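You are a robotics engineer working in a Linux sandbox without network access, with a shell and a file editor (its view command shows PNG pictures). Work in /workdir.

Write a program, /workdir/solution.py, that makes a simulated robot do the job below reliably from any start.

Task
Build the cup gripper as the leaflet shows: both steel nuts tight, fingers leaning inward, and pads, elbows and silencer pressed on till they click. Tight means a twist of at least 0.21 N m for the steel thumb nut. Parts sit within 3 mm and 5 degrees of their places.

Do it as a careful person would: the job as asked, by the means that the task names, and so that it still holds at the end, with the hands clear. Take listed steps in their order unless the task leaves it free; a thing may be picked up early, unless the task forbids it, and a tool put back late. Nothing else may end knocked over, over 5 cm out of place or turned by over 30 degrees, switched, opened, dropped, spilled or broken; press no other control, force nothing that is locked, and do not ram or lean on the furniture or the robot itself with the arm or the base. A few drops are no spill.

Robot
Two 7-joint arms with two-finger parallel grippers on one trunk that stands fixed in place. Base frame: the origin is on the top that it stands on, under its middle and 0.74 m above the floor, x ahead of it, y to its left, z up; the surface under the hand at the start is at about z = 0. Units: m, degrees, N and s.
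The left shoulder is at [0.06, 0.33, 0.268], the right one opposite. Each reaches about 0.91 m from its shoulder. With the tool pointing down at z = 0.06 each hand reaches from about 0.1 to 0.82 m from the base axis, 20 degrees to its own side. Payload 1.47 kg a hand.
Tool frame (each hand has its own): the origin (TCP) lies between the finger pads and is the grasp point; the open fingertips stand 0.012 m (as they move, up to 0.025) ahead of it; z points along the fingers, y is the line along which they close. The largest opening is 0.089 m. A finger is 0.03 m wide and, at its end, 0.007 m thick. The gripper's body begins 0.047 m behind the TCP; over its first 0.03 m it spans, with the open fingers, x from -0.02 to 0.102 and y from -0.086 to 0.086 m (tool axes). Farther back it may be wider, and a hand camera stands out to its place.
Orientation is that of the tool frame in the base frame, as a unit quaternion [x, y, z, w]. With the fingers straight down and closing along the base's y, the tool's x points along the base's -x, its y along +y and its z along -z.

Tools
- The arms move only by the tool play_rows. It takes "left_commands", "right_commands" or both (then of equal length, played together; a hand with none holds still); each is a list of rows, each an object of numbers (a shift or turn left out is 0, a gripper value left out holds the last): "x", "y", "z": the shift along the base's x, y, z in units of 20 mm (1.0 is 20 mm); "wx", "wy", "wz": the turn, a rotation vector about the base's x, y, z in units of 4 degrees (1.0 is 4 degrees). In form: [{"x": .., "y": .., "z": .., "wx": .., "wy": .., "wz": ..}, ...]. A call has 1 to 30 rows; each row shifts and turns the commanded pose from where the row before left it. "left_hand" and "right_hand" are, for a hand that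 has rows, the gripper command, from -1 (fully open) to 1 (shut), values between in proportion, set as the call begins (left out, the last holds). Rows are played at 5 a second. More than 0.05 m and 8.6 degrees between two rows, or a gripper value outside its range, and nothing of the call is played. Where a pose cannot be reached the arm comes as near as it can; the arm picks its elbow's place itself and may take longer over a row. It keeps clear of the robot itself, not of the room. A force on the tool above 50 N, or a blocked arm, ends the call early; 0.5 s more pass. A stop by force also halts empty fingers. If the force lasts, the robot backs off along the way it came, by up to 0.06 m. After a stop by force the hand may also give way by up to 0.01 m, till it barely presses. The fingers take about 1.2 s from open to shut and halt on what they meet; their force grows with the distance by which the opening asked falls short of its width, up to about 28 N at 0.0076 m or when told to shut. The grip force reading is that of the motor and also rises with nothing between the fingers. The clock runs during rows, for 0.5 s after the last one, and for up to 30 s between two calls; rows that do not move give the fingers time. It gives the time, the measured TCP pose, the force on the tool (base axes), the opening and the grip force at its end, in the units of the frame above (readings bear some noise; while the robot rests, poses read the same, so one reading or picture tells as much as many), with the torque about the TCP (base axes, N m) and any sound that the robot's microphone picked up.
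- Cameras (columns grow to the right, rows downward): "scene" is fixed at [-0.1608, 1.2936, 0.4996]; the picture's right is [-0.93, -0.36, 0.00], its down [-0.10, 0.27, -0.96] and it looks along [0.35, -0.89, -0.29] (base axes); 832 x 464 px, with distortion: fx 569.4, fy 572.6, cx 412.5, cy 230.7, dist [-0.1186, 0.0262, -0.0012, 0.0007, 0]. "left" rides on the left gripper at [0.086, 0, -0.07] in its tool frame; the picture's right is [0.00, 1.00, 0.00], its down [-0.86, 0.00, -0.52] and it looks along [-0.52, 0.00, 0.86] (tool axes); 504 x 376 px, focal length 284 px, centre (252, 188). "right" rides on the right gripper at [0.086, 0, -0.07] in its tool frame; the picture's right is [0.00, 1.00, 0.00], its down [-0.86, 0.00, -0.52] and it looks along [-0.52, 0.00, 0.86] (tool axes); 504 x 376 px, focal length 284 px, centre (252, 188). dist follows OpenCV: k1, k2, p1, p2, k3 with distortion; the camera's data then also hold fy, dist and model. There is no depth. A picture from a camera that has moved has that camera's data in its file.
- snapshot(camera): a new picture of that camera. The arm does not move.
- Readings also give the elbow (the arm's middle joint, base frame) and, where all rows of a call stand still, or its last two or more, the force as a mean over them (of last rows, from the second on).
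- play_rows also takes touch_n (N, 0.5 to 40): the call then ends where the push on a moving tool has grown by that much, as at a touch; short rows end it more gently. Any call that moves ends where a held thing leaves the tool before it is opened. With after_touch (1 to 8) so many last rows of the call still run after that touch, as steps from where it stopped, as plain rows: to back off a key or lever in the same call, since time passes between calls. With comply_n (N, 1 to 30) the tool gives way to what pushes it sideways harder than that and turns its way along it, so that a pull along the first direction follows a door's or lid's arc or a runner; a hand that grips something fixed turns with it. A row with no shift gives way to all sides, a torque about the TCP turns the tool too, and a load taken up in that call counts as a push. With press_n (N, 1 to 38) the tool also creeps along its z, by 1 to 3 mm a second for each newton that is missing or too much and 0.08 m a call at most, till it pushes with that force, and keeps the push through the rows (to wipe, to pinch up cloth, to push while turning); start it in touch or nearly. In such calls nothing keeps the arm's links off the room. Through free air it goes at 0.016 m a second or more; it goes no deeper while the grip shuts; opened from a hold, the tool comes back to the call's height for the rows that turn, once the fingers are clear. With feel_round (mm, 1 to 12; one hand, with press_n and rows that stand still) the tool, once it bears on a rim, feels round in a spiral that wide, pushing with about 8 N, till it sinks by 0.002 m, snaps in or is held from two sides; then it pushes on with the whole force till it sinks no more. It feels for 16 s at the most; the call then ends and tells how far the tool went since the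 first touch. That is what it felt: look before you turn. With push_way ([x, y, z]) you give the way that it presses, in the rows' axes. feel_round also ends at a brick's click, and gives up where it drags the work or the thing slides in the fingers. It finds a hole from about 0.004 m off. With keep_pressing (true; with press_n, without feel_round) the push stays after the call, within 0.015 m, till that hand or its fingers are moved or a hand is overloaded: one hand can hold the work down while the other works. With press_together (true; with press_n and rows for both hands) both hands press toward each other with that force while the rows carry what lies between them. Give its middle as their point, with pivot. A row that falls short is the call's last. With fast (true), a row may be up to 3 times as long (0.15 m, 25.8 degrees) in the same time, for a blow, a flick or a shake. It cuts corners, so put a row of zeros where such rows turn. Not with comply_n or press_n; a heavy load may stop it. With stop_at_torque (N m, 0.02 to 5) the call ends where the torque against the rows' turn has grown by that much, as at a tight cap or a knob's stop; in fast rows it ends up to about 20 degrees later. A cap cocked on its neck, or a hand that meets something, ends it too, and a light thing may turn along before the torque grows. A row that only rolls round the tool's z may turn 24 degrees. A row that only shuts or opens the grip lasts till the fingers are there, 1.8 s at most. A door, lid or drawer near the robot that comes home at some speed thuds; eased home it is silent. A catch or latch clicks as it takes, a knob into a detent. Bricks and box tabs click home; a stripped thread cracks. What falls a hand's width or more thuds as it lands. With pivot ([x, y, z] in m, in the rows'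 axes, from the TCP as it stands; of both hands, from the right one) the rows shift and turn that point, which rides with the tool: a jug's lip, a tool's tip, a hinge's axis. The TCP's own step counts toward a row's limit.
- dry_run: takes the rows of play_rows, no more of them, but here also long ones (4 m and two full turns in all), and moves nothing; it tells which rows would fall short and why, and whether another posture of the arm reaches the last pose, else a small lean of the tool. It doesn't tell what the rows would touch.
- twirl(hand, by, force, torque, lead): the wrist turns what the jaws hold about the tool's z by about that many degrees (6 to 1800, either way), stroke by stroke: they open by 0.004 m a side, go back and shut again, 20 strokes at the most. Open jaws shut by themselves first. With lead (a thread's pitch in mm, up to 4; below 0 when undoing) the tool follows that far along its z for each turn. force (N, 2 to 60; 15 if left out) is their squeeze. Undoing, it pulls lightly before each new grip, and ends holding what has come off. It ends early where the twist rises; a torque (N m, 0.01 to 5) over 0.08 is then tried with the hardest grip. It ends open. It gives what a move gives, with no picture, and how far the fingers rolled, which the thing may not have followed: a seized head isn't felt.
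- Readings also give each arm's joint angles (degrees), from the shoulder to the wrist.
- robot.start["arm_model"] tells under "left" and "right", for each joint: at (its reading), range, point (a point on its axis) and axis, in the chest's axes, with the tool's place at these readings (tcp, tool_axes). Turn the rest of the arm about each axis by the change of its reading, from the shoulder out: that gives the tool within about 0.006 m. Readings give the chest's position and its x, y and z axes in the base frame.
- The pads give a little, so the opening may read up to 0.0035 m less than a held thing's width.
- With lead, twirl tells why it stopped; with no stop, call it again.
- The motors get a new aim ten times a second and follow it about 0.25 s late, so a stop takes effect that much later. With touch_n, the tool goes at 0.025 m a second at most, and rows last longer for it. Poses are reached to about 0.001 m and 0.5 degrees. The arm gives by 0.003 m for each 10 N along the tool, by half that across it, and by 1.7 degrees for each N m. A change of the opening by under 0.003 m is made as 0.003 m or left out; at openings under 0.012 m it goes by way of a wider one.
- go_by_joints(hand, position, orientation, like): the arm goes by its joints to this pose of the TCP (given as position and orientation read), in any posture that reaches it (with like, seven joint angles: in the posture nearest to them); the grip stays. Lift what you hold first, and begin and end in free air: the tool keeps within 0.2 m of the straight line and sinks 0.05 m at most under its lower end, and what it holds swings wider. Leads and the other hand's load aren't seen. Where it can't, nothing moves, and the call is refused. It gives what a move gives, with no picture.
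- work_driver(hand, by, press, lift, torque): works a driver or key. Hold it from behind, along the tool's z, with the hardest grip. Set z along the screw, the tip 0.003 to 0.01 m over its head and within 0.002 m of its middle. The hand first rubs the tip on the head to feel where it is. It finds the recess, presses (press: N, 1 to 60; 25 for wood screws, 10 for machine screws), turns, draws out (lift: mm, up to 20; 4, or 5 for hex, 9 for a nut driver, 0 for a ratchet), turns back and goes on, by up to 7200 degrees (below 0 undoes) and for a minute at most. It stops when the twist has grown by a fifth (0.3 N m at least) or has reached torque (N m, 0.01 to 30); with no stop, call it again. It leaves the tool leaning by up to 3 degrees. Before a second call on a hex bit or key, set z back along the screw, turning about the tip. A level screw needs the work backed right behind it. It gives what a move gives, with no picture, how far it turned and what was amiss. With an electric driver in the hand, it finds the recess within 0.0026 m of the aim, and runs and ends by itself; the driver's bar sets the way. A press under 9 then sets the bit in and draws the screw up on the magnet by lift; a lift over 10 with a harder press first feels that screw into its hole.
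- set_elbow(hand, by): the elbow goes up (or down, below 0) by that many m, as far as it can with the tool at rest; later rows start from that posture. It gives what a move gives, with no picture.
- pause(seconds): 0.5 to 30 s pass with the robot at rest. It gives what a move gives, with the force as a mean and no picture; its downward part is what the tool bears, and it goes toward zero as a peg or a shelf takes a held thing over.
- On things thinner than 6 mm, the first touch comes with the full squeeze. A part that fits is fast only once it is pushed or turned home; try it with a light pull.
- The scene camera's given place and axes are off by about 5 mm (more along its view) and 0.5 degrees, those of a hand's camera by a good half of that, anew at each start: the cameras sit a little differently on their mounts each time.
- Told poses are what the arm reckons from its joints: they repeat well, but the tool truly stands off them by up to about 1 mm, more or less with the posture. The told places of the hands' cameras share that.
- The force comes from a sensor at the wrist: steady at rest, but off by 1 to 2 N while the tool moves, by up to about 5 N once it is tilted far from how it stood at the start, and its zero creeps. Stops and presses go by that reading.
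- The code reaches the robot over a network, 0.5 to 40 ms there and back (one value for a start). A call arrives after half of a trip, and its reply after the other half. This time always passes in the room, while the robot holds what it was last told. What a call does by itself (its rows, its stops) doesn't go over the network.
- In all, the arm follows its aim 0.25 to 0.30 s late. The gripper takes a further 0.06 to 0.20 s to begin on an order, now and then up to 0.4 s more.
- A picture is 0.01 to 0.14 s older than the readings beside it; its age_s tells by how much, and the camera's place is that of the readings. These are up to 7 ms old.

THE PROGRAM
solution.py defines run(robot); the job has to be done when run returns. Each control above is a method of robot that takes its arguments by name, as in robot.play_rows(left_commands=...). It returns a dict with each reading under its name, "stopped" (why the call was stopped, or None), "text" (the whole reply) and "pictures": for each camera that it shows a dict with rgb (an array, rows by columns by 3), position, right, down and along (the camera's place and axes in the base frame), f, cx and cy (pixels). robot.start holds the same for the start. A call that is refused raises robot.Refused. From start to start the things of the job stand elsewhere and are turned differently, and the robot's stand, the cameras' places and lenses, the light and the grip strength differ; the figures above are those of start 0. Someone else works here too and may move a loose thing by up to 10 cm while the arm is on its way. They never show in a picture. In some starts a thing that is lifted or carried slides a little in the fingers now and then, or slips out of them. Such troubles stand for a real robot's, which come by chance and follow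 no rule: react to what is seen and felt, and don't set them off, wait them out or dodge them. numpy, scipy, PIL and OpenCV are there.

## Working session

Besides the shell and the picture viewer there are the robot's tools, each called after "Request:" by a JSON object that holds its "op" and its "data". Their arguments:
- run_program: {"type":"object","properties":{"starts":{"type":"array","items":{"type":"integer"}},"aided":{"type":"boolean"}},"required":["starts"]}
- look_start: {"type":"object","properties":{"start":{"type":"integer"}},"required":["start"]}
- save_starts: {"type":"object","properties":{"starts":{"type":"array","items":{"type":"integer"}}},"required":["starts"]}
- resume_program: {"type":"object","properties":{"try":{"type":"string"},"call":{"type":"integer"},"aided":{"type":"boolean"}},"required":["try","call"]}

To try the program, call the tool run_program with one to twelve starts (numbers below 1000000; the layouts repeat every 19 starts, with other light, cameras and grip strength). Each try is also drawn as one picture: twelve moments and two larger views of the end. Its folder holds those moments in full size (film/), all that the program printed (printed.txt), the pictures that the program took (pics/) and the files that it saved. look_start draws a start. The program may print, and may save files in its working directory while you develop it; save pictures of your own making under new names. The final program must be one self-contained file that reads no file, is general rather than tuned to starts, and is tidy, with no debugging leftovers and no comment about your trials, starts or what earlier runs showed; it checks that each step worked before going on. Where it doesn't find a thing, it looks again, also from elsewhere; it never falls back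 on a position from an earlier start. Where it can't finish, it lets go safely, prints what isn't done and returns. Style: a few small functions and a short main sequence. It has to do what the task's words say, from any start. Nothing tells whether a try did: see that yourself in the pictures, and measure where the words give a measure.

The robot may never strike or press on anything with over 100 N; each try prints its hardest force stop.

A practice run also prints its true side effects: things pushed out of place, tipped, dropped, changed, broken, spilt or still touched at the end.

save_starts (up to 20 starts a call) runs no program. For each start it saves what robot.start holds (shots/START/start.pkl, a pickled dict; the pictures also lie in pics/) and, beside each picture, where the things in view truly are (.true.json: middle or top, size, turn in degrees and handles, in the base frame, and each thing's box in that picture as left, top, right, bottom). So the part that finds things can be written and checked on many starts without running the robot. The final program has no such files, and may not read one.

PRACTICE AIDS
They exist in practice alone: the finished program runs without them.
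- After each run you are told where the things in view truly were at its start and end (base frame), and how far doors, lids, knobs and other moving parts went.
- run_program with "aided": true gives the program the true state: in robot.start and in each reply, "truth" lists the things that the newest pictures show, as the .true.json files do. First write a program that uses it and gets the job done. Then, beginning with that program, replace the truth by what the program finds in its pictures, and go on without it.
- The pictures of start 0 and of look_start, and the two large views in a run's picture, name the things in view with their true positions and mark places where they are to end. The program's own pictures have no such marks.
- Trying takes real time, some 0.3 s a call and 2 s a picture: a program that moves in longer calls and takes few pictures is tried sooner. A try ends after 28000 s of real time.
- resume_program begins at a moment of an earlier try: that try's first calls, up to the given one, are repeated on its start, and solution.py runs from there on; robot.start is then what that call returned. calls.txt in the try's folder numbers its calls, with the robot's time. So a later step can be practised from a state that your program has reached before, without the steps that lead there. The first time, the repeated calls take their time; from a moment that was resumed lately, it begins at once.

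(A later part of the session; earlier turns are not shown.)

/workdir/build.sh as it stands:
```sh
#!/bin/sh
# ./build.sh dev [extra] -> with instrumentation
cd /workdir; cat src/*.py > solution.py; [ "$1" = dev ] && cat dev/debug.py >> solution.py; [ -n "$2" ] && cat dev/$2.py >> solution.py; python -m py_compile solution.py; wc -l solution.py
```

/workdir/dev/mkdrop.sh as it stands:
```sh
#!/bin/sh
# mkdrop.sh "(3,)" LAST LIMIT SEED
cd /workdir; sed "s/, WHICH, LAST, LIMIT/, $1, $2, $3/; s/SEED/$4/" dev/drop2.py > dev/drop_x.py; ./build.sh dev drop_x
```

Request:
{"op": "run_program", "data": {"starts": [52,53,54,55,56,58,59,60], "aided": true}}

```text
start 52: the program ran to its end; ended at 839 s after 417 calls; force stops 0; side effects: none; picture: runs/031_start52/film.png
truly, at the start (base frame, m): wedge piston middle [0.184, -0.036, 0.024], turned -117.0 degrees; sliding jaw middle [0.302, 0.037, 0.021], turned -170.0 degrees; cup finger middle [0.464, -0.5, 0.038], turned -46.0 degrees; sliding jaw middle [0.456, -0.159, 0.021], turned 31.0 degrees; cup finger middle [0.326, -0.363, 0.038], turned -53.0 degrees; guide cover middle [0.426, 0.075, 0.006], turned -107.0 degrees; finger pad middle [0.374, -0.165, 0.013], turned -134.0 degrees; finger pad middle [0.465, -0.407, 0.013], turned 166.0 degrees; steel thumb nut middle [0.464, -0.256, 0.011], turned 106.0 degrees; air elbow middle [0.331, 0.096, 0.007], turned -120.0 degrees; steel thumb nut middle [0.182, -0.176, 0.011], turned 37.0 degrees; air elbow middle [0.174, 0.062, 0.007], turned 137.0 degrees; air silencer middle [0.142, 0.173, 0.01], turned 94.0 degrees; cavity half middle [0.437, 0.287, 0.044], turned -90.0 degrees; cavity half middle [0.342, 0.287, 0.044], turned -90.0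 degrees; gripper leaflet middle [0.621, -0.194, 0.133], turned -91.0 degrees
truly, at the end (base frame, m): wedge piston middle [0.289, -0.118, 0.03], turned -126.0 degrees; sliding jaw middle [0.295, -0.079, 0.045], turned 80.0 degrees; cup finger middle [0.464, -0.5, 0.038], turned -46.0 degrees; sliding jaw middle [0.281, -0.158, 0.045], turned -100.0 degrees; cup finger middle [0.326, -0.363, 0.038], turned -53.0 degrees; guide cover middle [0.349, -0.219, 0.023], turned 84.0 degrees; finger pad middle [0.375, -0.165, 0.013], turned -132.0 degrees; finger pad middle [0.464, -0.408, 0.013], turned 163.0 degrees; steel thumb nut middle [0.414, -0.287, 0.011], turned 36.0 degrees; air elbow middle [0.331, 0.096, 0.007], turned -120.0 degrees; steel thumb nut middle [0.182, -0.176, 0.011], turned 37.0 degrees; air elbow middle [0.174, 0.062, 0.007], turned 137.0 degrees; air silencer middle [0.142, 0.173, 0.01], turned 94.0 degrees; cavity half middle [0.342, 0.362, 0.044], turned 90.0 degrees; mould leaflet middle [0.605, 0.59, 0.133], turned -90.0 degrees; cavity half middle [0.437, 0.362, 0.044], turned 90.0 degrees
cover: stopped in row 7 (left hand): the held thing left the tool; the commanded pose is now the measured one
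cover: stopped in row 5 (left hand): the held thing left the tool; the commanded pose is now the measured one
cover: forced drop
cover: the housing is not where it was
Not done: cover, right nut, left nut, silencer, right elbow, left elbow, right finger, left finger, right pad, left pad

start 53: the program ran to its end; ended at 435 s after 214 calls; force stops 0; side effects: none; picture: runs/031_start53/film.png
truly, at the start (base frame, m): wedge piston middle [0.374, 0.3, 0.024], turned 42.0 degrees; sliding jaw middle [0.348, -0.366, 0.021], turned 55.0 degrees; cup finger middle [0.487, -0.229, 0.038], turned -3.0 degrees; sliding jaw middle [0.17, -0.161, 0.021], turned -57.0 degrees; cup finger middle [0.555, -0.288, 0.038], turned -135.0 degrees; guide cover middle [0.441, 0.01, 0.006], turned -85.0 degrees; finger pad middle [0.359, -0.303, 0.013], turned 168.0 degrees; finger pad middle [0.413, -0.187, 0.013], turned -40.0 degrees; air elbow middle [0.28, 0.225, 0.007], turned 7.0 degrees; steel thumb nut middle [0.193, -0.251, 0.011], turned 84.0 degrees; air elbow middle [0.371, 0.017, 0.007], turned -106.0 degrees; air silencer middle [0.362, 0.197, 0.01], turned -2.0 degrees; gripper housing middle [0.288, 0.035, 0.032], turned -90.0 degrees; cavity half middle [0.437, 0.436, 0.044], turned -90.0 degrees; cavity half middle [0.342, 0.436, 0.044], turned -90.0 degrees; gripper leaflet middle [0.608, 0.066, 0.133], turned -85.0 degrees
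truly, at the end (base frame, m): sliding jaw middle [0.307, -0.005, 0.045], turned -90.0 degrees; cup finger middle [0.487, -0.229, 0.038], turned -3.0 degrees; sliding jaw middle [0.307, 0.075, 0.045], turned 90.0 degrees; cup finger middle [0.555, -0.288, 0.038], turned -135.0 degrees; guide cover middle [0.416, 0.012, 0.006], turned -86.0 degrees; finger pad middle [0.359, -0.303, 0.013], turned 168.0 degrees; finger pad middle [0.413, -0.187, 0.013], turned -40.0 degrees; steel thumb nut middle [0.027, -0.132, 0.011], turned -93.0 degrees; air elbow middle [0.28, 0.225, 0.007], turned 7.0 degrees; steel thumb nut middle [0.193, -0.251, 0.011], turned 84.0 degrees; air elbow middle [0.354, 0.016, 0.007], turned -101.0 degrees; air silencer middle [0.362, 0.197, 0.01], turned -2.0 degrees; core pin middle [0.407, 0.675, 0.072], turned -90.0 degrees; guide bush middle [0.407, 0.625, 0.05], turned -90.0 degrees; cavity half middle [0.342, 0.512, 0.044], turned 90.0 degrees; core pin middle [0.407, 0.725, 0.072], turned -90.0 degrees
cover: forced drop
cover: no arm can carry the cover
Not done: cover, right nut, left nut, silencer, right elbow, left elbow, right finger, left finger, right pad, left pad

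start 54: the program ran to its end; ended at 852 s after 431 calls; force stops 0; side effects: none; picture: runs/031_start54/film.png
truly, at the start (base frame, m): wedge piston middle [0.187, 0.278, 0.024], turned 151.0 degrees; sliding jaw middle [0.106, 0.067, 0.021], turned -69.0 degrees; cup finger middle [0.341, -0.059, 0.038], turned -133.0 degrees; sliding jaw middle [0.103, -0.046, 0.021], turned -4.0 degrees; cup finger middle [0.253, -0.308, 0.038], turned -108.0 degrees; guide cover middle [0.392, 0.118, 0.006], turned -98.0 degrees; finger pad middle [0.337, -0.28, 0.013], turned 125.0 degrees; finger pad middle [0.555, -0.299, 0.013], turned -178.0 degrees; steel thumb nut middle [0.157, -0.208, 0.011], turned 176.0 degrees; air elbow middle [0.301, 0.287, 0.007], turned 162.0 degrees; air elbow middle [0.153, 0.159, 0.007], turned 107.0 degrees; air silencer middle [0.084, 0.216, 0.01], turned 67.0 degrees; cavity half middle [0.387, 0.437, 0.044], turned -90.0 degrees; gripper leaflet middle [0.565, 0.035, 0.133], turned -90.0 degrees; cavity half middle [0.292, 0.437, 0.044], turned -90.0 degrees; cavity half middle [0.387, 0.512, 0.044], turned 90.0 degrees
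truly, at the end (base frame, m): wedge piston middle [0.257, 0.035, 0.03], turned -149.0 degrees; sliding jaw middle [0.257, -0.006, 0.045], turned -90.0 degrees; cup finger middle [0.372, -0.076, 0.038], turned -152.0 degrees; sliding jaw middle [0.257, 0.075, 0.045], turned 90.0 degrees; cup finger middle [0.253, -0.308, 0.038], turned -108.0 degrees; guide cover middle [0.322, 0.038, 0.006], turned -93.0 degrees; finger pad middle [0.337, -0.28, 0.013], turned 125.0 degrees; finger pad middle [0.555, -0.299, 0.013], turned -178.0 degrees; steel thumb nut middle [0.157, -0.208, 0.011], turned 176.0 degrees; air elbow middle [0.301, 0.287, 0.007], turned 162.0 degrees; steel thumb nut middle [0.226, -0.412, 0.011], turned 6.0 degrees; air elbow middle [0.153, 0.159, 0.007], turned 107.0 degrees; air silencer middle [0.084, 0.216, 0.01], turned 67.0 degrees; core pin middle [0.357, 0.675, 0.072], turned -90.0 degrees; guide bush middle [0.357, 0.625, 0.05], turned -90.0 degrees; core pin middle [0.357, 0.725, 0.072], turned -90.0 degrees
cover: forced drop
cover: forced drop
cover: forced drop
cover: no arm can carry the cover
Not done: cover, right nut, left nut, silencer, right elbow, left elbow, right finger, left finger, right pad, left pad

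start 55: the program ran to its end; ended at 451 s after 233 calls; force stops 0; side effects: none; picture: runs/031_start55/film.png
truly, at the start (base frame, m): wedge piston middle [0.247, 0.136, 0.024], turned 133.0 degrees; sliding jaw middle [0.19, -0.284, 0.021], turned 177.0 degrees; cup finger middle [0.14, -0.074, 0.038], turned 117.0 degrees; sliding jaw middle [0.492, -0.385, 0.021], turned 37.0 degrees; cup finger middle [0.516, -0.304, 0.038], turned 78.0 degrees; guide cover middle [0.397, -0.069, 0.006], turned -82.0 degrees; finger pad middle [0.386, -0.3, 0.013], turned -32.0 degrees; steel thumb nut middle [0.311, -0.28, 0.011], turned 52.0 degrees; air elbow middle [0.168, 0.112, 0.007], turned 54.0 degrees; steel thumb nut middle [0.297, -0.199, 0.011], turned 23.0 degrees; air elbow middle [0.104, 0.044, 0.007], turned 166.0 degrees; air silencer middle [0.4, 0.249, 0.01], turned 142.0 degrees; gripper housing middle [0.288, -0.015, 0.032], turned -90.0 degrees; gripper leaflet middle [0.613, 0.01, 0.133], turned -88.0 degrees; cavity half middle [0.342, 0.387, 0.044], turned -90.0 degrees; cavity half middle [0.437, 0.387, 0.044], turned -90.0 degrees
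truly, at the end (base frame, m): wedge piston middle [0.307, -0.015, 0.03], turned 119.0 degrees; sliding jaw middle [0.307, 0.026, 0.045], turned 90.0 degrees; cup finger middle [0.14, -0.074, 0.038], turned 117.0 degrees; sliding jaw middle [0.307, -0.056, 0.045], turned -90.0 degrees; cup finger middle [0.516, -0.304, 0.038], turned 78.0 degrees; guide cover middle [0.38, -0.038, 0.006], turned -84.0 degrees; finger pad middle [0.386, -0.3, 0.013], turned -32.0 degrees; finger pad middle [0.121, -0.411, 0.013], turned 126.0 degrees; steel thumb nut middle [0.311, -0.28, 0.011], turned 52.0 degrees; air elbow middle [0.168, 0.112, 0.007], turned 54.0 degrees; steel thumb nut middle [0.297, -0.199, 0.011], turned 23.0 degrees; air elbow middle [0.104, 0.044, 0.007], turned 166.0 degrees; air silencer middle [0.4, 0.249, 0.01], turned 142.0 degrees; core pin middle [0.407, 0.625, 0.072], turned -90.0 degrees; core pin middle [0.407, 0.675, 0.072], turned -90.0 degrees; guide bush middle [0.407, 0.575, 0.05], turned -90.0 degrees
cover: forced drop
cover: no arm can carry the cover
Not done: cover, right nut, left nut, silencer, right elbow, left elbow, right finger, left finger, right pad, left pad

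start 56: the program ran to its end; ended at 468 s after 233 calls; force stops 0; side effects: none; picture: runs/031_start56/film.png
truly, at the start (base frame, m): wedge piston middle [0.309, 0.317, 0.024], turned 97.0 degrees; sliding jaw middle [0.215, -0.284, 0.021], turned -60.0 degrees; cup finger middle [0.297, -0.375, 0.038], turned 40.0 degrees; sliding jaw middle [0.237, -0.143, 0.021], turned -43.0 degrees; cup finger middle [0.38, -0.193, 0.038], turned 32.0 degrees; guide cover middle [0.407, 0.0, 0.006], turned -83.0 degrees; finger pad middle [0.285, -0.219, 0.013], turned 111.0 degrees; finger pad middle [0.342, -0.267, 0.013], turned 166.0 degrees; steel thumb nut middle [0.158, -0.117, 0.011], turned 7.0 degrees; air elbow middle [0.128, 0.056, 0.007], turned 12.0 degrees; steel thumb nut middle [0.449, -0.228, 0.011], turned -54.0 degrees; air elbow middle [0.165, 0.111, 0.007], turned 128.0 degrees; air silencer middle [0.41, 0.158, 0.01], turned 57.0 degrees; cavity half middle [0.437, 0.436, 0.044], turned -90.0 degrees; gripper leaflet middle [0.586, 0.096, 0.133], turned -87.0 degrees; cavity half middle [0.342, 0.436, 0.044], turned -90.0 degrees
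truly, at the end (base frame, m): wedge piston middle [0.304, 0.033, 0.03], turned 103.0 degrees; sliding jaw middle [0.304, 0.074, 0.045], turned 90.0 degrees; cup finger middle [0.297, -0.375, 0.038], turned 40.0 degrees; sliding jaw middle [0.304, -0.008, 0.045], turned -90.0 degrees; cup finger middle [0.38, -0.193, 0.038], turned 32.0 degrees; guide cover middle [0.304, 0.033, 0.042], turned -90.0 degrees; finger pad middle [0.285, -0.219, 0.013], turned 111.0 degrees; finger pad middle [0.342, -0.267, 0.013], turned 166.0 degrees; steel thumb nut middle [0.158, -0.117, 0.011], turned 7.0 degrees; air elbow middle [0.128, 0.056, 0.007], turned 12.0 degrees; steel thumb nut middle [0.449, -0.228, 0.011], turned -54.0 degrees; air elbow middle [0.165, 0.111, 0.007], turned 128.0 degrees; air silencer middle [0.41, 0.158, 0.01], turned 57.0 degrees; core pin middle [0.407, 0.675, 0.072], turned -90.0 degrees; guide bush middle [0.407, 0.625, 0.05], turned -90.0 degrees; cavity half middle [0.342, 0.512, 0.044], turned 90.0 degrees
cover: forced drop
Not done: cover, right nut, left nut, silencer, right elbow, left elbow, right finger, left finger, right pad, left pad

start 58: the program ran to its end; ended at 503 s after 260 calls; force stops 0; side effects: none; picture: runs/031_start58/film.png
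truly, at the start (base frame, m): wedge piston middle [0.149, 0.175, 0.024], turned 129.0 degrees; sliding jaw middle [0.218, 0.325, 0.021], turned 68.0 degrees; cup finger middle [0.436, -0.086, 0.038], turned 178.0 degrees; sliding jaw middle [0.246, -0.097, 0.021], turned -54.0 degrees; cup finger middle [0.301, -0.275, 0.038], turned -4.0 degrees; guide cover middle [0.399, 0.072, 0.006], turned 79.0 degrees; finger pad middle [0.199, -0.202, 0.013], turned 102.0 degrees; finger pad middle [0.086, 0.05, 0.013], turned -64.0 degrees; steel thumb nut middle [0.132, 0.063, 0.011], turned -178.0 degrees; air elbow middle [0.295, 0.288, 0.007], turned -176.0 degrees; steel thumb nut middle [0.353, -0.163, 0.011], turned 55.0 degrees; air elbow middle [0.418, 0.307, 0.007], turned -87.0 degrees; air silencer middle [0.366, 0.335, 0.01], turned -43.0 degrees; cavity half middle [0.437, 0.537, 0.044], turned -90.0 degrees; cavity half middle [0.342, 0.537, 0.044], turned -90.0 degrees; cavity half middle [0.437, 0.612, 0.044], turned 90.0 degrees
truly, at the end (base frame, m): wedge piston middle [0.307, 0.135, 0.03], turned 129.0 degrees; sliding jaw middle [0.307, 0.176, 0.045], turned 90.0 degrees; cup finger middle [0.436, -0.086, 0.038], turned 178.0 degrees; sliding jaw middle [0.307, 0.094, 0.045], turned -90.0 degrees; cup finger middle [0.301, -0.275, 0.038], turned -4.0 degrees; guide cover middle [0.307, 0.135, 0.042], turned 90.0 degrees; finger pad middle [0.199, -0.202, 0.013], turned 102.0 degrees; finger pad middle [0.086, 0.05, 0.013], turned -64.0 degrees; steel thumb nut middle [0.132, 0.063, 0.011], turned -178.0 degrees; air elbow middle [0.295, 0.288, 0.007], turned -176.0 degrees; steel thumb nut middle [0.353, -0.163, 0.011], turned 55.0 degrees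; air elbow middle [0.418, 0.307, 0.007], turned -87.0 degrees; air silencer middle [0.366, 0.335, 0.01], turned -43.0 degrees; cavity half middle [0.342, 0.612, 0.044], turned 90.0 degrees; cavity half middle [0.342, 0.537, 0.044], turned -90.0 degrees; sprue bush middle [0.252, 0.625, 0.015], turned -90.0 degrees
cover: forced drop
Not done: cover, right nut, left nut, silencer, right elbow, left elbow, right finger, left finger, right pad, left pad

start 59: the program ran to its end; ended at 509 s after 249 calls; force stops 0; side effects: none; picture: runs/031_start59/film.png
truly, at the start (base frame, m): wedge piston middle [0.317, -0.025, 0.024], turned 110.0 degrees; sliding jaw middle [0.319, -0.76, 0.021], turned -14.0 degrees; cup finger middle [0.44, -0.57, 0.038], turned 93.0 degrees; sliding jaw middle [0.103, -0.55, 0.021], turned -139.0 degrees; cup finger middle [0.243, -0.573, 0.038], turned 72.0 degrees; guide cover middle [0.406, -0.255, 0.006], turned -80.0 degrees; finger pad middle [0.138, -0.671, 0.013], turned -157.0 degrees; finger pad middle [0.376, -0.626, 0.013], turned 67.0 degrees; steel thumb nut middle [0.189, -0.289, 0.011], turned -146.0 degrees; air elbow middle [0.117, -0.195, 0.007], turned -42.0 degrees; steel thumb nut middle [0.13, -0.479, 0.011], turned 18.0 degrees; air elbow middle [0.456, -0.085, 0.007], turned -97.0 degrees; air silencer middle [0.183, -0.132, 0.01], turned 100.0 degrees; cavity half middle [0.437, 0.086, 0.044], turned -90.0 degrees; cavity half middle [0.342, 0.086, 0.044], turned -90.0 degrees; cavity half middle [0.437, 0.162, 0.044], turned 90.0 degrees
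truly, at the end (base frame, m): wedge piston middle [0.307, -0.315, 0.03], turned 156.0 degrees; sliding jaw middle [0.307, -0.274, 0.045], turned 90.0 degrees; cup finger middle [0.44, -0.57, 0.038], turned 93.0 degrees; sliding jaw middle [0.307, -0.355, 0.045], turned -90.0 degrees; cup finger middle [0.243, -0.573, 0.038], turned 72.0 degrees; guide cover middle [0.374, -0.282, 0.006], turned -84.0 degrees; finger pad middle [0.138, -0.671, 0.013], turned -157.0 degrees; finger pad middle [0.376, -0.626, 0.013], turned 67.0 degrees; steel thumb nut middle [0.189, -0.289, 0.011], turned -146.0 degrees; air elbow middle [0.117, -0.195, 0.007], turned -42.0 degrees; steel thumb nut middle [0.13, -0.479, 0.011], turned 18.0 degrees; air elbow middle [0.456, -0.085, 0.007], turned -97.0 degrees; air silencer middle [0.183, -0.132, 0.01], turned 100.0 degrees; core pin middle [0.407, 0.375, 0.072], turned -90.0 degrees; core pin middle [0.407, 0.325, 0.072], turned -90.0 degrees; mould base middle [0.282, 0.35, 0.082], turned -90.0 degrees
cover: forced drop
cover: no arm can carry the cover
Not done: cover, right nut, left nut, silencer, right elbow, left elbow, right finger, left finger, right pad, left pad

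start 60: the program ran to its end; ended at 616 s after 305 calls; force stops 0; side effects: none; picture: runs/031_start60/film.png
truly, at the start (base frame, m): wedge piston middle [0.274, 0.233, 0.024], turned 55.0 degrees; sliding jaw middle [0.152, -0.221, 0.021], turned 142.0 degrees; cup finger middle [0.271, -0.173, 0.038], turned -81.0 degrees; sliding jaw middle [0.262, -0.278, 0.021], turned 62.0 degrees; cup finger middle [0.411, -0.276, 0.038], turned -118.0 degrees; guide cover middle [0.384, 0.021, 0.006], turned 97.0 degrees; finger pad middle [0.164, -0.117, 0.013], turned -85.0 degrees; finger pad middle [0.157, -0.04, 0.013], turned -145.0 degrees; steel thumb nut middle [0.398, -0.173, 0.011], turned 113.0 degrees; air elbow middle [0.163, 0.226, 0.007], turned -72.0 degrees; steel thumb nut middle [0.168, -0.342, 0.011], turned -105.0 degrees; air elbow middle [0.155, 0.113, 0.007], turned -35.0 degrees; air silencer middle [0.39, 0.257, 0.01], turned 51.0 degrees; gripper leaflet middle [0.563, -0.131, 0.133], turned -88.0 degrees; cavity half middle [0.387, 0.436, 0.044], turned -90.0 degrees; cavity half middle [0.292, 0.436, 0.044], turned -90.0 degrees
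truly, at the end (base frame, m): wedge piston middle [0.257, 0.035, 0.03], turned 41.0 degrees; sliding jaw middle [0.257, 0.076, 0.045], turned 90.0 degrees; cup finger middle [0.271, -0.173, 0.038], turned -81.0 degrees; sliding jaw middle [0.257, -0.006, 0.045], turned -90.0 degrees; cup finger middle [0.411, -0.276, 0.038], turned -118.0 degrees; guide cover middle [0.297, 0.038, 0.027], turned 90.0 degrees; finger pad middle [0.164, -0.117, 0.013], turned -85.0 degrees; finger pad middle [0.157, -0.04, 0.013], turned -145.0 degrees; steel thumb nut middle [0.398, -0.173, 0.011], turned 113.0 degrees; steel thumb nut middle [0.168, -0.342, 0.011], turned -105.0 degrees; air elbow middle [0.155, 0.113, 0.007], turned -35.0 degrees; air silencer middle [0.39, 0.257, 0.01], turned 51.0 degrees; core pin middle [0.357, 0.675, 0.072], turned -90.0 degrees; guide bush middle [0.357, 0.625, 0.05], turned -90.0 degrees; core pin middle [0.357, 0.725, 0.072], turned -90.0 degrees; cavity half middle [0.292, 0.512, 0.044], turned 90.0 degrees
cover: forced drop
cover: forced drop
Not done: cover, right nut, left nut, silencer, right elbow, left elbow, right finger, left finger, right pad, left pad
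```

```bash
cd /workdir && dev/mkdrop.sh "(1,2)" 2 1 2; grep -hE "DROP|TRUTH|RESULT cover" runs/031_start*/log.txt | cut -c1-200; python dev/scene.py '031_*'
```

```text
1645 solution.py
[ 560.0 c276] DROP cover [103.7 132.3  59.5]
[ 661.9 c333] TRUTH v67 cover [101.7 129.1   5.5] tilt 0 yaw -104.0
[ 835.7 c415] RESULT cover False
[ 292.9 c153] DROP cover [109.3 -24.2  59.4]
[ 398.8 c210] TRUTH v31 cover [108.9 -23.3   6.4] tilt 0 yaw -86.0
[ 432.0 c212] RESULT cover False
[ 402.9 c226] DROP cover [ 87.9  43.5 100.2]
[ 505.9 c283] TRUTH v34 cover [84.5 40.5  5.7] tilt 0 yaw -96.0
[ 559.2 c298] DROP cover [84.1 41.8 99.7]
[ 661.6 c355] TRUTH v53 cover [80.6 30.5  5.4] tilt 0 yaw -102.0
[ 714.4 c370] DROP cover [50.1 15.  89.7]
[ 816.3 c427] TRUTH v72 cover [64.   2.7  5.9] tilt 0 yaw -93.0
[ 849.2 c429] RESULT cover False
[ 311.3 c172] DROP cover [ 53.  -34.3  89.7]
[ 415.0 c229] TRUTH v31 cover [ 72.6 -23.2   5.8] tilt 0 yaw -84.0
[ 448.1 c231] RESULT cover False
[ 331.5 c174] DROP cover [-0.1 -0.  88.9]
[ 435.3 c231] TRUTH v32 cover [-0.4  0.6 41.3] tilt 0 yaw -90.0
[ 435.3 c231] RESULT cover False
[ 366.1 c201] DROP cover [-0.7  0.1 90.5]
[ 470.1 c258] TRUTH v32 cover [-0.1 -0.3 41.9] tilt 0 yaw 90.0
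[ 470.1 c258] RESULT cover False
[ 374.5 c189] DROP cover [51.1 26.2 89. ]
[ 473.1 c245] TRUTH v48 cover [67.2 33.   4.6] tilt 0 yaw -84.0
[ 506.2 c247] RESULT cover False
[ 324.1 c174] DROP cover [100.6  -8.1  87.2]
[ 427.8 c231] TRUTH v31 cover [98.4 -8.7  5.6] tilt 0 yaw 96.0
[ 480.9 c246] DROP cover [49.8 -7.  90.4]
[ 583.3 c303] TRUTH v50 cover [40.7  3.2 26.6] tilt 59 yaw 90.0
[ 583.3 c303] RESULT cover False
```

View /tmp/scene.png

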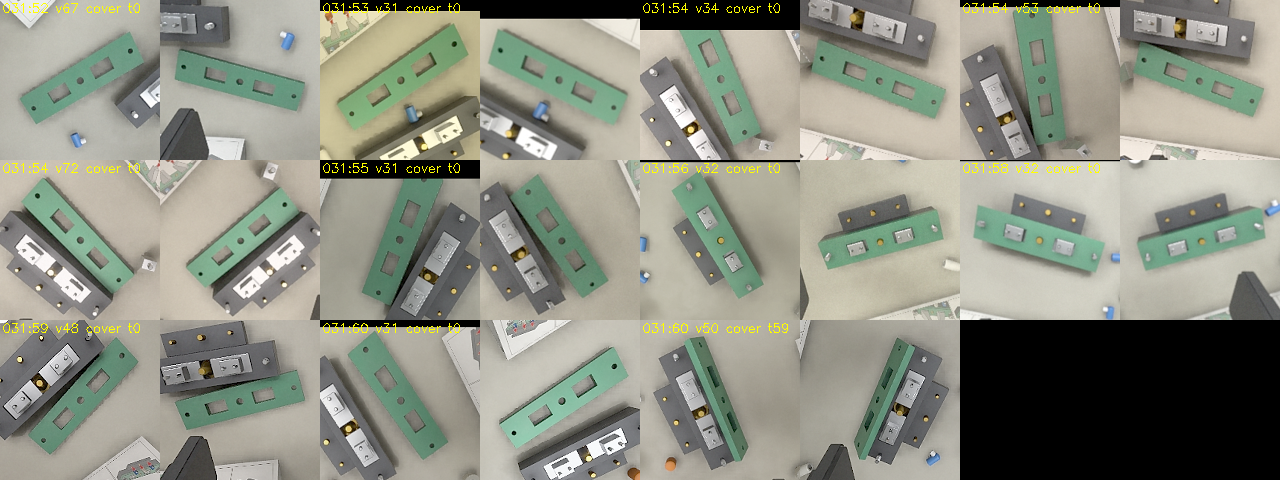

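```bash
cd /workdir && sed -n '/===== cover/,$p' runs/031_start52/log.txt | cut -c1-250
```

```text
[ 245.2 c128] ===== cover
[ 245.2 c130] move cover [425.9  76.    6.3] left FINAL w56 pitch 0 skew 0 cost 0.0 pick [445.5 -34.8  24.5 -72.6   0.    0. ] place [508.8 -61.   60.6 -29.    0.1  -0.1] 0s 2 dry
[ 251.2 c134]   v28 confirm cover True 0.80 [-0.1 -0.3 -0. ] [ 0. -0. -0.]
[ 261.5 c141]   picked True opening 56.0 [ 20  11  15 134  -5  36 -69] elbow
[ 263.5 c142]     play_rows {} pos [376.6 -29.  114.5] F [-0.3, 0.3, -0.4] open 0.0151 | stopped in row 7 (left hand): the held thing left the tool; the commanded pose is now the measured one
[ 359.4 c194]   v46 housing 0.59 [ 0.3  0.5 -0.6] [ 0. -0.  0.] z -0.1
[ 359.4 c194] survey wall 0.740 hous(288,-114 0.59) leaf(606,590 0.85) leaf(622,-194 0.84) pad(374,-164 0.48) pad(466,-407 0.53) elbo(331,96 0.54) elbo(174,63 0.55) nut(182,-175 0.49) nut(464,-256 0.42) fing(326,-363 0.51) sile(142,174 0.53) fing(465
[ 359.4 c196] move cover [410.8  17.8   6.2] left FINAL w56 pitch 0 skew 0 cost 0.0 pick [469.6 -41.7  24.3 -60.1   0.    0. ] place [508.5 -60.9  60.  -29.    0.2  -0. ] 0s 2 dry
[ 400.6 c201]   v47 confirm cover True 0.81 [-0.1 -0.6  0.7] [0.1 0.  0.1]
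[ 410.9 c208]   picked True opening 56.0 [ 34  14   8 128  -3  38 -58] elbow
[ 412.5 c209]     play_rows {} pos [383.9 -27.5 114.7] F [0.0, 0.4, 0.0] open 0.016 | stopped in row 5 (left hand): the held thing left the tool; the commanded pose is now the measured one
[ 508.1 c261]   v65 housing 0.55 [-0.3 -0.1  0.1] [ 0.  0. -0.] z -0.0
[ 508.1 c261] survey wall 0.724 hous(288,-115 0.55) leaf(606,590 0.85) leaf(622,-194 0.84) pad(374,-164 0.54) pad(466,-407 0.54) elbo(331,96 0.49) elbo(174,62 0.54) nut(181,-176 0.47) nut(464,-256 0.45) fing(326,-363 0.51) sile(142,173 0.54) fing(465
[ 508.1 c263] move cover [410.5  17.8   6. ] right FINAL w56 pitch 0 skew 0 cost 0.0 pick [493.8  44.8  24.2  31.7  -0.    0. ] place [327.7  41.1  60.1  48.9  -0.1  -0.2] 0s 2 dry
[ 548.9 c268]   v66 confirm cover True 0.78 [-0.2  0.5  1.3] [ 0.1 -0.  -0.1]
[ 558.8 c275]   picked True opening 56.0 [ 25  19  20 123 -10  40 -24] elbow
[ 560.0 c276] DROP cover [103.7 132.3  59.5]
[ 661.9 c333]   v84 housing 0.55 [0.3 0.3 0.1] [-0.1 -0.  -0. ] z 0.1
[ 661.9 c333] survey wall 0.744 hous(288,-114 0.55) leaf(606,590 0.85) leaf(622,-194 0.84) pad(374,-164 0.54) pad(466,-407 0.53) elbo(331,96 0.52) elbo(174,62 0.51) nut(182,-176 0.45) nut(464,-255 0.44) fing(326,-362 0.52) sile(142,174 0.51) fing(465
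[ 661.9 c333] TRUTH v67 cover [101.7 129.1   5.5] tilt 0 yaw -104.0
[ 661.9 c335] move cover [409.2  15.7   6.4] left FINAL w56 pitch 0 skew 0 cost 3.2 pick [469.8 -42.   24.6 118.2  -0.   -0. ] place [508.3 -60.9  60.2 -29.1   0.2  -0.1] 0s 2 dry
[ 703.2 c340]   v85 confirm cover True 0.48 [ 9.3  7.8 -0.3] [ 0.1 -0.  -0.1]
[ 703.2 c340]   picked False opening 70.4 [ 17  16  25 128 -11  38 126] elbow
[ 703.2 c342] move cover [418.4  23.5   6.1] left FINAL w56 pitch 0 skew 0 cost 3.2 pick [471.6 -40.5  24.3 116.6   0.    0. ] place [508.3 -60.9  60.2 -29.1   0.2  -0.1] 0s 2 dry
[ 707.5 c346]   v86 confirm cover True 0.48 [-0.  -0.3  0.1] [ 0. -0.  0.]
[ 717.5 c353]   picked True opening 56.0 [ 17  16  24 128 -11  38 125] elbow
[ 727.4 c356]   v87 load 0.10 [-0.1  0.2 11.8] [0.  0.  0.1]
[ 727.4 c356]   SEEK housing
[ 727.4 c356]   v87 housing 0.51 [ 13.6 -12.7  -0.2] [ 0.   0.2 -7.7] z -0.0
[ 727.4 c356]   seat [ 321.  -126.9   36. ] parent 0.51
[ 730.1 c358]     play_rows {'touch_n': 4} pos [ 320.6 -127.7  116.9] F [0.6, -1.4, -2.1] open 0.056 | stopped in row 3 (left hand): the force on the tool changed by as much as was asked; the commanded pose now lies on the row's line, as far along as
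[ 730.1 c359]   v88 load 0.17 [0.  0.  1.5] [-0.  -0.   0.1]
[ 730.1 c359]   is_on False [-0.7 -1.4 43.6]
[ 731.8 c360]     play_rows {'press_n': 9} pos [ 321.2 -127.1  106. ] F [0.4, -1.1, 1.0] open 0.056 | 
[ 731.8 c361]   v89 load 0.18 [-0.  -0.   4.7] [0.  0.  0.1]
[ 731.8 c361]   is_on False [-0.2 -1.  28. ]
[ 733.5 c362]     play_rows {'press_n': 9} pos [ 321.  -127.2   98.5] F [2.3, -0.2, 1.7] open 0.056 | 
[ 733.5 c363]   v90 load 0.13 [ 0.  -0.  -1.2] [0.  0.  0.1]
[ 733.5 c363]   is_on False [-0.2 -1.1 21.7]
[ 735.2 c364]     play_rows {'press_n': 9} pos [ 321.3 -128.8   96.1] F [1.2, 0.1, 5.5] open 0.056 | 
[ 735.2 c365]   v91 load 0.15 [-0.  0.  0.] [0.  0.  0.1]
[ 735.2 c365]   is_on False [-0.2 -2.7 19.3]
[ 737.0 c366]     play_rows {'press_n': 9} pos [ 321.4 -128.7   94.5] F [1.1, -0.1, 5.8] open 0.056 | 
[ 737.0 c367]   v92 load 0.14 [ 0.  0. -0.] [-0.  -0.   0.1]
[ 737.0 c367]   is_on False [ 0.  -2.7 17.7]
[ 738.7 c368]     play_rows {'press_n': 9} pos [ 321.4 -128.5   92.4] F [1.1, 0.1, 6.3] open 0.056 | 
[ 738.7 c369]   v93 load 0.17 [ 0.  -0.   0.1] [ 0.  -0.   0.1]
[ 738.7 c369]   is_on False [-0.1 -2.6 15.5]
[ 740.4 c370]     play_rows {'press_n': 9} pos [ 321.6 -128.7   90.4] F [1.0, 0.7, 6.5] open 0.056 | 
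[ 740.4 c371]   v94 load 0.18 [ 0.   0.  -1.6] [ 0.  -0.   0.1]
[ 740.4 c371]   is_on False [ 0.1 -2.8 15.1]
[ 742.1 c372]     play_rows {'press_n': 9} pos [ 321.3 -128.6   89.2] F [2.0, -0.1, 6.0] open 0.056 | 
[ 742.1 c373]   v95 load 0.20 [ 0.  -0.   0.1] [-0.   0.   0.1]
[ 742.1 c373]   is_on False [-0.1 -2.7 13.8]
[ 745.8 c374]     play_rows {'press_n': 9, 'feel_round': 3} pos [ 322.7 -128.9   83.9] F [0.2, 0.1, -0.4] open 0.056 | the left tool went since the first touch: [0.0013, -0.0002, -0.0055] / stopped in row 5 (left hand): it sank and bears again, or is
[ 745.8 c375]   v96 load 0.15 [-0.   0.  -3.2] [ 0.  -0.   0.1]
[ 745.8 c375]   is_on False [ 1.1 -2.6 11.7]
[ 747.5 c376]     play_rows {'press_n': 9} pos [ 323.4 -130.3   81.8] F [-0.5, 1.8, 6.1] open 0.056 | 
[ 747.5 c377]   v97 load 0.19 [ 0.   0.  -2.7] [-0.   0.   0.1]
[ 747.5 c377]   is_on False [ 1.6 -4.4 12.3]
[ 749.2 c378]     play_rows {'press_n': 9} pos [ 323.4 -130.6   80.5] F [-0.2, 1.8, 6.1] open 0.056 | 
[ 749.2 c379]   v98 load 0.17 [ 0.   0.  -3.3] [-0.  -0.   0.1]
[ 749.2 c379]   is_on False [ 1.6 -4.7 14.3]
[ 766.1 c380]     play_rows {'press_n': 9, 'feel_round': 3} pos [ 322.9 -128.8   76.2] F [0.8, -1.7, 7.7] open 0.056 | the left tool went since the first touch: [-0.0004, 0.0019, -0.0039]
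[ 766.1 c381]   v99 load 0.17 [ 0.   0.  -2.9] [-0.   0.   0.1]
[ 766.1 c381]   is_on False [ 1.2 -3.  12.9]
[ 767.8 c382]     play_rows {'press_n': 9} pos [ 322.7 -128.4   76.2] F [0.2, 0.0, 6.9] open 0.056 | 
[ 767.8 c383]   v100 load 0.20 [-0.  -0.  -0.3] [-0.  -0.   0.1]
[ 767.8 c383]   is_on False [ 1.  -2.6 13.2]
[ 784.7 c384]     play_rows {'press_n': 9, 'feel_round': 3} pos [ 321.5 -126.7   75.7] F [-3.0, -0.6, 9.0] open 0.056 | the left tool went since the first touch: [-0.0011, 0.0016, -0.0007]
[ 784.7 c385]   v101 load 0.16 [-0.  -0.   0.3] [-0.   0.   0.1]
[ 784.7 c385]   is_on False [-0.4 -0.8 12.4]
[ 787.4 c388]   v102 load 0.14 [-0.1  0.  11.6] [0.  0.  0.1]
[ 787.4 c388]   SEEK housing
[ 787.4 c388]   v102 housing 0.40 [-4.8  1.5  0. ] [-0.  -0.  -2.3] z -0.0
[ 787.4 c388]   seat [ 316.1 -125.4   36. ] parent 0.40
[ 789.9 c390]     play_rows {'touch_n': 4} pos [ 316.6 -124.8  121.1] F [-0.1, 0.3, -2.7] open 0.056 | stopped in row 3 (left hand): the force on the tool changed by as much as was asked; the commanded pose now lies on the row's line, as far along as
[ 789.9 c391]   v103 load 0.20 [-0.  -0.   1.4] [-0.   0.   0.1]
[ 789.9 c391]   is_on False [ 0.  -0.  44.7]
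[ 791.6 c392]     play_rows {'press_n': 9} pos [ 316.6 -125.8  113.7] F [-0.5, -0.1, 0.5] open 0.056 | 
[ 791.6 c393]   v104 load 0.13 [ 0.   0.  -2.7] [ 0.  -0.   0.1]
[ 791.6 c393]   is_on False [-0.1 -1.5 40. ]
[ 793.3 c394]     play_rows {'press_n': 9} pos [ 316.7 -125.2  107.7] F [0.3, -0.5, 1.0] open 0.056 | 
[ 793.3 c395]   v105 load 0.13 [-0.1 -0.   5.5] [-0.   0.   0.1]
[ 793.3 c395]   is_on False [ 0.  -1.  28.5]
[ 795.0 c396]     play_rows {'press_n': 9} pos [ 317.  -125.6  100.9] F [0.0, 0.3, 1.1] open 0.056 | 
[ 795.0 c397]   v106 load 0.15 [ 0.  -0.  -3.4] [-0.   0.   0.1]
[ 795.0 c397]   is_on False [ 0.4 -1.3 25.1]
[ 796.7 c398]     play_rows {'press_n': 9} pos [ 317.3 -125.5   95.5] F [1.4, -1.7, 1.3] open 0.056 | 
[ 796.7 c399]   v107 load 0.13 [-0.  -0.  -0.6] [-0.   0.   0.1]
[ 796.7 c399]   is_on False [ 0.7 -1.4 20.3]
[ 798.5 c400]     play_rows {'press_n': 9} pos [ 317.4 -125.7   94.4] F [0.6, -0.5, 4.8] open 0.056 | 
[ 798.5 c401]   v108 load 0.13 [ 0.  -0.  -0.4] [ 0.  -0.   0.1]
[ 798.5 c401]   is_on False [ 0.7 -1.5 19.6]
[ 807.8 c402]     play_rows {'press_n': 9, 'feel_round': 3} pos [ 317.9 -122.1   87.2] F [0.7, 0.6, -0.8] open 0.056 | the left tool went since the first touch: [0.0005, 0.0034, -0.007] / stopped in row 5 (left hand): it sank and bears again, or is h
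[ 807.8 c403]   v109 load 0.12 [-0.1 -0.   5.9] [0.  0.  0.1]
[ 807.8 c403]   is_on False [1.1 2.1 6.5]
[ 809.5 c404]     play_rows {'press_n': 9} pos [ 317.8 -124.8   85.9] F [0.2, 0.2, 4.2] open 0.056 | 
[ 809.5 c405]   v110 load 0.13 [-0.   0.  -0.2] [-0.   0.   0.1]
[ 809.5 c405]   is_on False [ 0.9 -1.1  5.5]
[ 817.3 c406]     play_rows {'press_n': 9, 'feel_round': 3} pos [ 318.5 -124.6   80. ] F [-0.3, 0.6, -1.6] open 0.056 | the left tool went since the first touch: [0.0008, 0.0004, -0.0061] / stopped in row 5 (left hand): it sank and bears again, or is
[ 817.3 c406]   is_on True [ 1.3 -0.9 -0.4]
[ 817.3 c406]   release [ 1.3 -0.9 -0.4] [ 16  30  47 115 -28  47 -20] elbow
[ 820.5 c410]   SEEK housing
[ 820.5 c410] TROUBLE in track_housing the housing is not where it was
[ 835.7 c415] RESULT cover False
```

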